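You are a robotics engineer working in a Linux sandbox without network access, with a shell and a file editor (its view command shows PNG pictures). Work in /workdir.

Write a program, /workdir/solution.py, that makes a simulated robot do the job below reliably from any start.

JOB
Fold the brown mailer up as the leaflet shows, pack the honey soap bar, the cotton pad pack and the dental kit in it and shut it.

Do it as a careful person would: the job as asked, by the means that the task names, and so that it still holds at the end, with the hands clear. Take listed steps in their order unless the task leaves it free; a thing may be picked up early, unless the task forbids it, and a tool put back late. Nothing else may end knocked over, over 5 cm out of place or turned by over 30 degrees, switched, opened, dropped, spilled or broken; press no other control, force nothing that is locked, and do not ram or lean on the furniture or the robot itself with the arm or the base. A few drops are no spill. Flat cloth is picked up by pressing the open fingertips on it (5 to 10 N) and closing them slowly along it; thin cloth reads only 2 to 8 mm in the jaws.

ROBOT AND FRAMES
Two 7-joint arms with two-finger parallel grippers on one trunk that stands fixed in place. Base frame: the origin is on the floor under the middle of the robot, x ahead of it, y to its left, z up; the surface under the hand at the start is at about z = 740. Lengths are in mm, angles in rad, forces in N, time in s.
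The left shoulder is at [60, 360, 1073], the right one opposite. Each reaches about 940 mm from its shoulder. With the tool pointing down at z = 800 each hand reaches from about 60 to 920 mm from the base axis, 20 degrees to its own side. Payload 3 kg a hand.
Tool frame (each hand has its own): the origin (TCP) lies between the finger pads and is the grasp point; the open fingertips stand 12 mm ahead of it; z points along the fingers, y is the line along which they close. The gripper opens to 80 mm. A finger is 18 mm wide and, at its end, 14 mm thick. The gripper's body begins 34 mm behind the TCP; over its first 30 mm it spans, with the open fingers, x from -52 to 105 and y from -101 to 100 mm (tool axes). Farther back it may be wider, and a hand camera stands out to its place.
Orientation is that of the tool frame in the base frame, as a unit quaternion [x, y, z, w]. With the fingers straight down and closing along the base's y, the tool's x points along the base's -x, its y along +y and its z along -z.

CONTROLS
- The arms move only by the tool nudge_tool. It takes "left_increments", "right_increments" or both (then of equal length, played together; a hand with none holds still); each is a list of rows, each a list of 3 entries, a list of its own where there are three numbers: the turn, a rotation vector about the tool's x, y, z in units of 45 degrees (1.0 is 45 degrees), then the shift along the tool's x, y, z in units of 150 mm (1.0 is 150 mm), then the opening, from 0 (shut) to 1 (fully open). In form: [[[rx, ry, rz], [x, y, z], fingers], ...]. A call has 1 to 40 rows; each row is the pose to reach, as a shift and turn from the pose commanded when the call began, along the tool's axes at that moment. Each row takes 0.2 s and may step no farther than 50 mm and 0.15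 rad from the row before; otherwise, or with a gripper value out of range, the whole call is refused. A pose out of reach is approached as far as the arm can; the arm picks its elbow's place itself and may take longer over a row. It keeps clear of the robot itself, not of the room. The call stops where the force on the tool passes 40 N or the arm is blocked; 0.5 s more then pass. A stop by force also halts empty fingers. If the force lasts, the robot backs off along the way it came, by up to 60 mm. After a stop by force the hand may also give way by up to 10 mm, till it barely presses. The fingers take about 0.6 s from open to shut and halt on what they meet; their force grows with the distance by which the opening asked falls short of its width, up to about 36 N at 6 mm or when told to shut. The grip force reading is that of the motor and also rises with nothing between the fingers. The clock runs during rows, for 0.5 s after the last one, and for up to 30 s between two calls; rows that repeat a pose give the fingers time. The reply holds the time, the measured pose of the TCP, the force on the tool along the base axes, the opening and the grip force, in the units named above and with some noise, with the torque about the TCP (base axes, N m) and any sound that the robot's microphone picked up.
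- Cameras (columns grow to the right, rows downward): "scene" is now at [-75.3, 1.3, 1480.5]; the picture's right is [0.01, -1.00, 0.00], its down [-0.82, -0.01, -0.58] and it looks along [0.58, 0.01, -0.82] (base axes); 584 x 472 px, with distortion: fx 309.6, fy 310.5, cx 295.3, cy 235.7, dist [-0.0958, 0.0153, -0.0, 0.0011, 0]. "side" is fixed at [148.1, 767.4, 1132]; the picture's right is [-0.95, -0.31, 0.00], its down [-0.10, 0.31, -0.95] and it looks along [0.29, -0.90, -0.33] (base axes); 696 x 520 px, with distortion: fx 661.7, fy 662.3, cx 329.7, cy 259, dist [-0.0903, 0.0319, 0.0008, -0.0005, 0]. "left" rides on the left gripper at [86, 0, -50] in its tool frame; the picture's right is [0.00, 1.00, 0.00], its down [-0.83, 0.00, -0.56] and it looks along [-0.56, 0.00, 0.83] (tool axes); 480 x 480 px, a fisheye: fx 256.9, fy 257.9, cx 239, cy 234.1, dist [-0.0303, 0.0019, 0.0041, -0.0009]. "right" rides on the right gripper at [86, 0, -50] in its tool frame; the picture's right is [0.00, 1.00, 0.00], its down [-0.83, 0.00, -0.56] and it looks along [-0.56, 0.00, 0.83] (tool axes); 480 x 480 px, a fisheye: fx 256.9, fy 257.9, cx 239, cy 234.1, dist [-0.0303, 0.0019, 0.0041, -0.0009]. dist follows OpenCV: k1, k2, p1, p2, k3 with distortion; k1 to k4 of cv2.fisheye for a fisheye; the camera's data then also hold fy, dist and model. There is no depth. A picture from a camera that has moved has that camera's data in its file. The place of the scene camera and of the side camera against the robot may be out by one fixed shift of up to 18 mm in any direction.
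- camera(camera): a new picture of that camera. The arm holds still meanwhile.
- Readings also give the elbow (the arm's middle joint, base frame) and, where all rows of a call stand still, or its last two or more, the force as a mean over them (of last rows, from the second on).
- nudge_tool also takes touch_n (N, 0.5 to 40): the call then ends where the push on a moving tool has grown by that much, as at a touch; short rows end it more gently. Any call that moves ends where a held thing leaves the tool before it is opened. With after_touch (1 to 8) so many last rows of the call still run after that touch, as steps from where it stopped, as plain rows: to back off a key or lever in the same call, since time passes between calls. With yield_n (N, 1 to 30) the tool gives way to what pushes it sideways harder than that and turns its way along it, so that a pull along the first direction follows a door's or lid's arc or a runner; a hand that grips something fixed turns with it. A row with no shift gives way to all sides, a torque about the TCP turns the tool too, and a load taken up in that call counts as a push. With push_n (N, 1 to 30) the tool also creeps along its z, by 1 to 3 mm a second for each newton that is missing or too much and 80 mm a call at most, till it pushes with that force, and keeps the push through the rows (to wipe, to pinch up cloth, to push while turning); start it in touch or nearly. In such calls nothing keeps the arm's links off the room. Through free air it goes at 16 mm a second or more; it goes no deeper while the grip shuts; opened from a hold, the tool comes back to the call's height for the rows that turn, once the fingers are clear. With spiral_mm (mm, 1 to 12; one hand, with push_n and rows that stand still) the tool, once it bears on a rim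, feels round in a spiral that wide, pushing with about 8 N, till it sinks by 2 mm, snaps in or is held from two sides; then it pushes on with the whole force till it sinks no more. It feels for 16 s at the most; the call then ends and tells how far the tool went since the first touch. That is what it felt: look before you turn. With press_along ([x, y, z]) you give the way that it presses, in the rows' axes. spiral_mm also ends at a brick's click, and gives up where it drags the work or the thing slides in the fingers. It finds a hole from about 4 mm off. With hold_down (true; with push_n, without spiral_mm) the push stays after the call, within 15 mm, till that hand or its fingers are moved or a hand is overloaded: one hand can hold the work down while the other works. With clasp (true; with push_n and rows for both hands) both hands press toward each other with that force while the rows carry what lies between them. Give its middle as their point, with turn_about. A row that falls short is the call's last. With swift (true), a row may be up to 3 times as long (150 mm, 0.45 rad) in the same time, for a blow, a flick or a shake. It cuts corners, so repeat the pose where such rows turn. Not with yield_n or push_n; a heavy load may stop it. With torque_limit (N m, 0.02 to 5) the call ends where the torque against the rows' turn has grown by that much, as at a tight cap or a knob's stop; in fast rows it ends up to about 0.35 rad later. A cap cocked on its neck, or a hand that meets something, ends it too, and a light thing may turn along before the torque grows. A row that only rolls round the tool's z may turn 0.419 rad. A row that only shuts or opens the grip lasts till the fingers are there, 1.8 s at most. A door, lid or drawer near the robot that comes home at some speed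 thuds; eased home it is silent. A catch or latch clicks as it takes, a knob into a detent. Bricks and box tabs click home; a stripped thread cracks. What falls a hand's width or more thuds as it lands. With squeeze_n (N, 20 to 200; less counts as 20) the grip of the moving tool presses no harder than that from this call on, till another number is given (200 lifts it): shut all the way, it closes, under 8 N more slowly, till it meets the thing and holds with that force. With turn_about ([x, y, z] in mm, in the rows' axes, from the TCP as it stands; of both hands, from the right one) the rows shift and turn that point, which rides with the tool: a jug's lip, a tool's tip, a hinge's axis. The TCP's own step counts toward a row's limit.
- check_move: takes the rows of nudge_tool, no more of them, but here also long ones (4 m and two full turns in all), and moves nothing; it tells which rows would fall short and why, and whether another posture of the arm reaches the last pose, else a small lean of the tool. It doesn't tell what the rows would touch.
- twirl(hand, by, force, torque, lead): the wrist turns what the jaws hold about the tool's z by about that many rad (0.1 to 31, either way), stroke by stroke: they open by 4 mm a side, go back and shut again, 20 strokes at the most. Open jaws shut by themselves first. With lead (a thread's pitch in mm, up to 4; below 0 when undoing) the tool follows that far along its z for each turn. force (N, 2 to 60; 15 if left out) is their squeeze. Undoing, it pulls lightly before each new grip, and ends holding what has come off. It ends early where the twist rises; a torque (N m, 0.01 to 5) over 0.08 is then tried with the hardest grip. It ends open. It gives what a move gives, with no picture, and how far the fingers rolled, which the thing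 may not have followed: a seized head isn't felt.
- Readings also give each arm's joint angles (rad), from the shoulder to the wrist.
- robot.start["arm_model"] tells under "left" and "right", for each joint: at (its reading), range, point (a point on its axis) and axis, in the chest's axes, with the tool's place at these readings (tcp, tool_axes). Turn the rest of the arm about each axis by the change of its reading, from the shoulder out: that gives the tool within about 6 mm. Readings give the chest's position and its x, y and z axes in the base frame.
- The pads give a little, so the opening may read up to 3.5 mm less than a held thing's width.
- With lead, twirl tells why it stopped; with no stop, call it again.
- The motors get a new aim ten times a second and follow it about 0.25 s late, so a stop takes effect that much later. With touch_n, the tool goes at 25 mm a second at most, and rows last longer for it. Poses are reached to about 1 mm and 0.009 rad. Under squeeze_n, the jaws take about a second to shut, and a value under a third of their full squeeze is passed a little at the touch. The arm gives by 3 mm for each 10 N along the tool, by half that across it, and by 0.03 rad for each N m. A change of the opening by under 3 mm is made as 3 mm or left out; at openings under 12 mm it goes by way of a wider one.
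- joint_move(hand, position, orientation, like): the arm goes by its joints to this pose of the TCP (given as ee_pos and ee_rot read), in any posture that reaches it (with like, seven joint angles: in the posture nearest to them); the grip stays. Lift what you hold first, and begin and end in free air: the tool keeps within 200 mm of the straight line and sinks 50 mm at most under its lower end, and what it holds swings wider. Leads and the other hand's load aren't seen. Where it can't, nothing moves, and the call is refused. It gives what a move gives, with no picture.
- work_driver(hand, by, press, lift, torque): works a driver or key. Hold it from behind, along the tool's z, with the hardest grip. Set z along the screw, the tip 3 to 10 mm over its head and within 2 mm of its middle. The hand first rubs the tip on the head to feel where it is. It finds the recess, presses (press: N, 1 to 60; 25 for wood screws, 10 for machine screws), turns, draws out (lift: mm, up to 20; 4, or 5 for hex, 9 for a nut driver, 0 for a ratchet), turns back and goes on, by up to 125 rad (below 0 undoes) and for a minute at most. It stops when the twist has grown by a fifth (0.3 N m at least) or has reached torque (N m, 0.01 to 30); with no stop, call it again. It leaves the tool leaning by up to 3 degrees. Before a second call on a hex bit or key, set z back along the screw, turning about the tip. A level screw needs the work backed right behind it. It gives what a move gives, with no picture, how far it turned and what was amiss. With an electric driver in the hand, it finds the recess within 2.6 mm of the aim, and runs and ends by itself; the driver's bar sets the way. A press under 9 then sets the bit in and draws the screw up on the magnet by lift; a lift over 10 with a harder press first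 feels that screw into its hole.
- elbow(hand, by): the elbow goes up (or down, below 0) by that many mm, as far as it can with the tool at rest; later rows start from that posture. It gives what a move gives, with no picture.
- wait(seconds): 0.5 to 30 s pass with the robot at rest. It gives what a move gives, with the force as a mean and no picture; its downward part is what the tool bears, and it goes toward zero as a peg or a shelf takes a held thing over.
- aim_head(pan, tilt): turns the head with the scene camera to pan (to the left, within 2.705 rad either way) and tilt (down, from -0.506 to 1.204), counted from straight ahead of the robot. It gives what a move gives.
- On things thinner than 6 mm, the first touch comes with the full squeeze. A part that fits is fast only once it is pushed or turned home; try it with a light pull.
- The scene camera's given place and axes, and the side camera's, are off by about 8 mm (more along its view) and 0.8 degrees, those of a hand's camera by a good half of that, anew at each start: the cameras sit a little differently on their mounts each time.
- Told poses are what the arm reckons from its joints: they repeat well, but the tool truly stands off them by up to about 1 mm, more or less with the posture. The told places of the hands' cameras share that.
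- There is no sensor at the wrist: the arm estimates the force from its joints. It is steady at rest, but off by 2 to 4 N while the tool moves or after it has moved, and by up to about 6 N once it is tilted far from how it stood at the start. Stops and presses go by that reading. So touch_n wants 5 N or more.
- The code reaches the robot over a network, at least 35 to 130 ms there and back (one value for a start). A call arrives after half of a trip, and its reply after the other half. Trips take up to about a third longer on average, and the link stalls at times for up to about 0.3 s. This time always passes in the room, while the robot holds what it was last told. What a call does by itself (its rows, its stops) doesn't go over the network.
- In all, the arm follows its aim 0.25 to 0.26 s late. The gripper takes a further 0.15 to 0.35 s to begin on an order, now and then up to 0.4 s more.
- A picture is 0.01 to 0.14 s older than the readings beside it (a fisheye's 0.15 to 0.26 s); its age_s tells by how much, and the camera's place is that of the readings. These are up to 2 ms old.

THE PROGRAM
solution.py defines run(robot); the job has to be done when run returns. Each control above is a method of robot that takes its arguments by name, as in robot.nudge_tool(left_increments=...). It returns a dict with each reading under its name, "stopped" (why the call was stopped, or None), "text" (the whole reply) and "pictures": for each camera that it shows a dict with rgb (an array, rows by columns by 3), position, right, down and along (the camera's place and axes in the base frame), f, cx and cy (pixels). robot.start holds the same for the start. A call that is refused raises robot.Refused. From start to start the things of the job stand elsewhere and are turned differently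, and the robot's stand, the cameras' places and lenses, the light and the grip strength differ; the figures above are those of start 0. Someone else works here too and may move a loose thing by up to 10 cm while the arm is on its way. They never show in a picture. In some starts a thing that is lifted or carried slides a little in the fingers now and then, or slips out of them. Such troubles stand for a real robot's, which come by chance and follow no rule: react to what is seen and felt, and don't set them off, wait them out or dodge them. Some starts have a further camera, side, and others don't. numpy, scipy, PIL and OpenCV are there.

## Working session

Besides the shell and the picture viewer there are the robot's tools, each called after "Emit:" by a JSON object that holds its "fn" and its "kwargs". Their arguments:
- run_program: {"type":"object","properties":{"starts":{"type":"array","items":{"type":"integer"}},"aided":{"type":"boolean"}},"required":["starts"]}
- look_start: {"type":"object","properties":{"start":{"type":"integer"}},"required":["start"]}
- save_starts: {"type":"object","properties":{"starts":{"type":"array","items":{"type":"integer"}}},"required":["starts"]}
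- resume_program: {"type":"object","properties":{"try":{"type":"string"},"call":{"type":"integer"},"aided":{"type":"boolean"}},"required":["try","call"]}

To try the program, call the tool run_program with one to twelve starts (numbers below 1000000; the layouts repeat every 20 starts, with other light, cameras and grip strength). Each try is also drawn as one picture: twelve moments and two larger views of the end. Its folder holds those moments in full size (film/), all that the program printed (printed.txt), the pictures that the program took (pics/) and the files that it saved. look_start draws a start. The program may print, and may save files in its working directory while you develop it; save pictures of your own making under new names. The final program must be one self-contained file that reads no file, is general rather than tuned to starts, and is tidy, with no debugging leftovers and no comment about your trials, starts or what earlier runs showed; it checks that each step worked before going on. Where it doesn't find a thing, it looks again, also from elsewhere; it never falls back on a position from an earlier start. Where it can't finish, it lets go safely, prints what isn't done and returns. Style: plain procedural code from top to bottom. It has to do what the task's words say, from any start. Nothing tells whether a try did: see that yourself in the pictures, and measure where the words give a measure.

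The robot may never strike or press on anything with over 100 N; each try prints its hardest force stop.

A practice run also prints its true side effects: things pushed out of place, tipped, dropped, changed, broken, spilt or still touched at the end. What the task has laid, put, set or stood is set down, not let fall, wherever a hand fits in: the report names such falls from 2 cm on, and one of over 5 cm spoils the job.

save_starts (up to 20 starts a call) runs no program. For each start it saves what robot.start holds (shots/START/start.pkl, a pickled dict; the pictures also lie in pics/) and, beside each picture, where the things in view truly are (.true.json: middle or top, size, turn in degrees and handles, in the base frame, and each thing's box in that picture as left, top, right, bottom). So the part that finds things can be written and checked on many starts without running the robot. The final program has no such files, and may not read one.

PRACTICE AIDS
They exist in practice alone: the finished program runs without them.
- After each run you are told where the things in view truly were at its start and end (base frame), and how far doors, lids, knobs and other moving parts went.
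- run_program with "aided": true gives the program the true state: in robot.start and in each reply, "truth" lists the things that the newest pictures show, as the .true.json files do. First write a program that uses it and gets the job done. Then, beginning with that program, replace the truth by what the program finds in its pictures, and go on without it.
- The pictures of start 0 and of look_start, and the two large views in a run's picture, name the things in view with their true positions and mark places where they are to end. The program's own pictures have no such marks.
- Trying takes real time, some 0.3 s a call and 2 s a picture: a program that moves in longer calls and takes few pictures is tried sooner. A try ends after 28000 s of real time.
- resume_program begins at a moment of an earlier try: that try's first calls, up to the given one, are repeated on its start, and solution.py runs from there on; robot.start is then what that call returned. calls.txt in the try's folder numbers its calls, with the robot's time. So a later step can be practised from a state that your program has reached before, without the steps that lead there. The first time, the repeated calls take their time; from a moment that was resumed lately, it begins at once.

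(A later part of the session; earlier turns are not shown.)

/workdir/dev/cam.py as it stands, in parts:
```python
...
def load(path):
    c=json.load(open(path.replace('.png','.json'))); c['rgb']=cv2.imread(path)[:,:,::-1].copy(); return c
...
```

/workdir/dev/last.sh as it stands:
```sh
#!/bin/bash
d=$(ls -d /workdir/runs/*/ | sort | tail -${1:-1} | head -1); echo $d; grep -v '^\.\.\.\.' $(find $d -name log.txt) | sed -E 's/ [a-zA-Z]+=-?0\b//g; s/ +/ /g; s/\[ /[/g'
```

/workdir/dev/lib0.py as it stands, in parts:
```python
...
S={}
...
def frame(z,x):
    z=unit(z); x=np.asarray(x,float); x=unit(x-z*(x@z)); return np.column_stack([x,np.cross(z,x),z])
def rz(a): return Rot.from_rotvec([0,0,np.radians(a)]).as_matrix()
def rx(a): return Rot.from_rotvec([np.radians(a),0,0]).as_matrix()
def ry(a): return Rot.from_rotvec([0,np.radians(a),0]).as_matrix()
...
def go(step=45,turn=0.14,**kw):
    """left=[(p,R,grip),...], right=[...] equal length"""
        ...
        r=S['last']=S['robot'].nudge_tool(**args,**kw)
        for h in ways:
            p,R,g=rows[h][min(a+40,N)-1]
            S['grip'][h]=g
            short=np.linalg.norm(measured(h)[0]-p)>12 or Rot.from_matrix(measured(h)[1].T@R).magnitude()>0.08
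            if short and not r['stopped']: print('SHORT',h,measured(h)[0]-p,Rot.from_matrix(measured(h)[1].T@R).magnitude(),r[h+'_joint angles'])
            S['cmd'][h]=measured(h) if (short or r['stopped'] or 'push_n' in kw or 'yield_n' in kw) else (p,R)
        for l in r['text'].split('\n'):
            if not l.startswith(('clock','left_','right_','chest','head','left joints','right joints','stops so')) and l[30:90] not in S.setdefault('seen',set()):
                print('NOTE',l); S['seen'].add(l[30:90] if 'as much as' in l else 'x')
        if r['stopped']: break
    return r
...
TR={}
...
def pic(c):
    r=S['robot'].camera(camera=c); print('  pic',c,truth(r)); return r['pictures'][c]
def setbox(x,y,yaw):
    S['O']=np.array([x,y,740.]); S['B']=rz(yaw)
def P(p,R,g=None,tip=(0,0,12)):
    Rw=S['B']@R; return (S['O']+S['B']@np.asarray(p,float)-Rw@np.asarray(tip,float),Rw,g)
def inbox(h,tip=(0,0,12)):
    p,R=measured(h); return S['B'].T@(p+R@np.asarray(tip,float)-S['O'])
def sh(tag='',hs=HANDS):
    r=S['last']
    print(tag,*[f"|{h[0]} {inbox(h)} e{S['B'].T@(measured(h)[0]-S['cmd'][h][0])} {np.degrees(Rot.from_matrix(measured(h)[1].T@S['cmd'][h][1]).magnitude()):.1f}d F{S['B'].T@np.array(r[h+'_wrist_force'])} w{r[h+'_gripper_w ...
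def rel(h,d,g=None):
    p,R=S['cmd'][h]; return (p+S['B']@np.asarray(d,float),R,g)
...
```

```bash
cd /workdir
sed -i "s/'left joints','right joints'/'left joints','right joints','stops so'/" dev/lib0.py
cat dev/lib0.py > solution.py; cat >> solution.py <<'E'
def main(robot):
    setbox(471,-48,-88.4)
    RR=frame([0,0,-1],[0,-1,0]); RL=rx(-25)@frame([0,0,-1],[0,1,0])
    go(right=[P([30,-140,150],RR,0),P([30,-140,5],RR,0)]); sh('r')
    go(right=rel('right',[0,0,-10]),touch_n=5,step=0.7); sh('rtouch')
    go(right=rel('right',[0,0,3])); go(right=rel('right',[0,0,-2])); sh('rup')
    go(left=[P([-200,110,150],rz(-90)@RR,80),P([0,110,60],RL,80),P([0,110,12],RL,80)]); sh('l')
    go(left=[rel('left',[0,0,0])]*8,push_n=15,hold_down=True); sh('lpress')
    pic('right'); pic('side')
    go(right=rel('right',[0,15,0]),touch_n=5,step=0.7); sh('redge')
    t0=inbox('right'); 
    for a in (0,3,6,10,20,30,45,60,75,90):
        r=65-1.0-max(0,a-45)*0.15
        go(right=P([30,t0[1]+65-r*np.cos(np.radians(a)),t0[2]+r*np.sin(np.radians(a))],RR),step=4); sh(f'a{a}',['right'])
    pic('side')
    go(right=rel('right',[0,-70,0]),step=8); sh('rel')
    S['last']=robot.wait(seconds=10); sh('wait',['right']); pic('side'); pic('right')
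E
```

```text
(no output)
```

Emit:
{"fn": "run_program", "kwargs": {"starts": [10], "aided": true}}

```text
start 10: the program ran to its end; ended at 44 s after 24 calls; force stops 0; side effects: welcome box back is still touched; picture: runs/006_start10/film.png
truly, at the start (base frame, mm): brown mailer middle [471.0, -48.0, 741.0], turned -88.0 degrees; honey soap bar middle [558.0, 297.0, 753.0], turned 99.0 degrees; brown mailer inside top [475.0, -48.0, 743.0], turned -88.0 degrees; cotton pad pack middle [475.0, 299.0, 752.0], turned 92.0 degrees; dental kit middle [401.0, 301.0, 752.0], turned 86.0 degrees; welcome goods tray middle [483.0, 299.0, 744.0], turned 89.0 degrees; brown mailer left inner wall middle [466.0, 154.0, 741.0], turned to 0.0 degrees (shut 90.0, open 0.0); brown mailer left wall top middle [467.0, 119.0, 741.0], turned to 0.0 degrees (shut 90.0, open 0.0); brown mailer right lid wing middle [653.0, -154.0, 741.0], turned to 0.0 degrees (shut 90.0, open 0.0); mailer leaflet middle [913.0, -124.0, 873.0], turned -74.0 degrees; brown mailer lid middle [650.0, -43.0, 741.0], turned to -0.0 degrees (shut 90.0, open 0.0); brown mailer tuck flap middle [734.0, -41.0, 741.0], turned to -0.0 degrees (shut 90.0, open 0.0); brown mailer right back ear middle [563.0, -166.0, 741.0], turned to 0.0 degrees (shut 90.0, open 0.0); brown mailer left outer wall middle [468.0, 83.0, 741.0], turned to -0.0 degrees (shut 90.0, open 0.0); brown mailer back wall middle [561.0, -45.0, 741.0], turned to -0.0 degrees (shut 90.0, open 0.0); brown mailer left front ear middle [379.0, 70.0, 741.0], turned to -0.0 degrees (shut 90.0, open 0.0)
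truly, at the end (base frame, mm): brown mailer middle [471.0, -48.0, 742.0], turned -88.0 degrees; honey soap bar middle [558.0, 297.0, 753.0], turned 99.0 degrees; brown mailer inside top [475.0, -48.0, 743.0], turned -88.0 degrees; cotton pad pack middle [475.0, 299.0, 752.0], turned 92.0 degrees; dental kit middle [401.0, 301.0, 752.0], turned 86.0 degrees; brown mailer back wall middle [561.0, -46.0, 741.0], turned to -0.0 degrees (shut 90.0, open 0.0); brown mailer lid middle [650.0, -43.0, 741.0], turned to 0.0 degrees (shut 90.0, open 0.0); brown mailer front wall middle [381.0, -50.0, 742.0], turned to -0.0 degrees (shut 90.0, open 0.0); brown mailer right back ear middle [563.0, -166.0, 742.0], turned to 0.0 degrees (shut 90.0, open 0.0); brown mailer right front ear middle [386.0, -171.0, 742.0], turned to 0.0 degrees (shut 90.0, open 0.0); brown mailer left back ear middle [556.0, 75.0, 742.0], turned to 0.0 degrees (shut 90.0, open 0.0); brown mailer right lid wing middle [653.0, -154.0, 742.0], turned to 0.0 degrees (shut 90.0, open 0.0); brown mailer left lid wing middle [647.0, 68.0, 742.0], turned to 0.0 degrees (shut 90.0, open 0.0); brown mailer tuck flap middle [734.0, -41.0, 742.0], turned to -0.0 degrees (shut 90.0, open 0.0); brown mailer right outer wall middle [475.0, -179.0, 742.0], turned to 0.0 degrees (shut 90.0, open 0.0); brown mailer left front ear middle [379.0, 70.0, 742.0], turned to -0.0 degrees (shut 90.0, open 0.0)
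truly, parts that move: brown mailer left inner wall turns from 90 (shut) to 0 (open) degrees: 0 at the start, 0 to 0 on the way, 0 at the end; brown mailer left wall top turns from 90 (shut) to 0 (open) degrees: 0 at the start, 0 to 0 on the way, 0 at the end; brown mailer right lid wing turns from 90 (shut) to 0 (open) degrees: 0 at the start, 0 to 0 on the way, 0 at the end; brown mailer lid turns from 90 (shut) to 0 (open) degrees: -0 at the start, -0 to -0 on the way, 0 at the end; brown mailer tuck flap turns from 90 (shut) to 0 (open) degrees: -0 at the start, -0 to -0 on the way, -0 at the end; brown mailer right back ear turns from 90 (shut) to 0 (open) degrees: 0 at the start, 0 to 0 on the way, 0 at the end; brown mailer left outer wall turns from 90 (shut) to 0 (open) degrees: -0 at the start, -0 to -0 on the way, -0 at the end; brown mailer back wall turns from 90 (shut) to 0 (open) degrees: -0 at the start, -0 to -0 on the way, -0 at the end
```

```bash
cd /workdir; dev/last.sh
```

```text
/workdir/runs/006_start10/
r |l [-401.6 -31. 230. ] e[-0.1 0. 0. ] 0.0d F[0.5 -0.2 -1. ] w80 |r [29.7 -140.5 4.9] e[-0.3 -0.5 -0.1] 0.2d F[0.4 1.6 0.4] w0 M[471, -48, 741] y-88 t0
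NOTE stopped in row 8 (right hand): the force on the tool changed by as much as was asked; the commanded pose now lies on the row's line, as far along as the tool got
rtouch |l [-401.5 -31. 230. ] e[0. 0. 0.] 0.0d F[0.5 -0.1 -1. ] w80 |r [29.6 -140.2 0.5] e[0. 0. 0.] 0.0d F[-1.9 0.7 2.3] w0 M[471, -48, 741] y-88 t0
rup |l [-401.5 -31. 230. ] e[0. 0. 0.] 0.0d F[0.7 -0. -1. ] w80 |r [29.8 -140.4 1.4] e[0.2 -0.2 -0.1] 0.0d F[-0.4 0.5 -0.5] w0 M[471, -48, 741] y-88 t0
l |l [-0. 109.5 11.6] e[-0. -0.5 -0.4] 0.1d F[-0.2 0.3 -0.4] w80 |r [30. -140.1 1.4] e[0.4 0.1 -0.1] 0.0d F[-0.3 0. -0.5] w0 M[471, -48, 741] y-88 t0
lpress |l [0.4 107.4 6.8] e[0. 0. 0.] 0.0d F[-3.4 1.4 16.7] w80 |r [29.9 -140.2 1.5] e[0.3 -0. 0. ] 0.0d F[-0.3 0.1 -0.5] w0 M[471, -48, 742] y-88 t0
 pic right M[471, -48, 742] y-88 t0
 pic side M[471, -48, 742] y-88 t0
NOTE stopped in row 17 (right hand): the force on the tool changed by as much as was asked; the commanded pose now lies on the row's line, as far along as the tool got
redge |l [0.4 107.4 6.8] e[0. 0. 0.] 0.0d F[-3.4 1.2 16.8] w80 |r [30.4 -131.1 2.1] e[0. 0. 0.] 0.0d F[0.7 -0. -1.9] w0 M[471, -48, 742] y-88 t0
a0 |r [30.2 -131.1 2.1] e[0.2 -1. -0. ] 0.2d F[0.9 -2.8 -1.6] w0 M[471, -48, 742] y-88 t0
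a3 |r [29.5 -130.2 5.3] e[-0.5 -0.1 -0.1] 0.1d F[-0.3 1.3 0.3] w0 M[471, -48, 742] y-88 t0
a6 |r [29.5 -129.1 8.8] e[-0.5 0.7 0. ] 0.1d F[1.5 1.4 -1.8] w0 M[471, -48, 742] y-88 t0
a10 |r [29.3 -128.7 12.1] e[-0.7 0.5 -1.1] 0.4d F[0.1 1.4 -2.5] w0 M[471, -48, 742] y-88 t0
a20 |r [29.5 -126.4 23.6] e[-0.5 -0.1 -0.4] 0.5d F[2. -1.6 -1. ] w0 M[471, -48, 742] y-88 t0
a30 |r [29.1 -121.6 33.2] e[-0.9 -0. -0.9] 0.5d F[1.3 2.5 -0.5] w0 M[471, -48, 742] y-88 t0
a45 |r [29.2 -111.3 46.8] e[-0.8 0.1 -0.6] 0.5d F[-0.3 1.6 -0.4] w0 M[471, -48, 742] y-88 t0
a60 |r [29.1 -97. 55.2] e[-0.9 0. -0.4] 0.5d F[1. -0.7 -0.1] w0 M[471, -48, 742] y-88 t0
a75 |r [29.3 -82. 59. ] e[-0.7 -0.4 -0.6] 0.5d F[-0.9 -0.9 -1.5] w0 M[471, -48, 742] y-88 t0
a90 |r [29.7 -66.1 59.1] e[-0.3 0.1 -0.3] 0.5d F[-0.9 -0.1 -2.4] w0 M[471, -48, 742] y-88 t0
 pic side M[471, -48, 742] y-88 t0
rel |l [0.5 107.4 6.8] e[0.1 -0. 0. ] 0.0d F[-3. 1.3 16.8] w80 |r [29.2 -135.5 59. ] e[-0.8 0.6 -0.4] 0.5d F[-0.4 1.4 -1.7] w0 M[471, -48, 742] y-88 t0
wait |r [29.3 -135.6 58.8] e[-0.7 0.6 -0.6] 0.5d F[-0.4 1.3 -1.7] w0 M[471, -48, 742] y-88 t0
 pic side M[471, -48, 742] y-88 t0
 pic right M[471, -48, 742] y-88 t0
```

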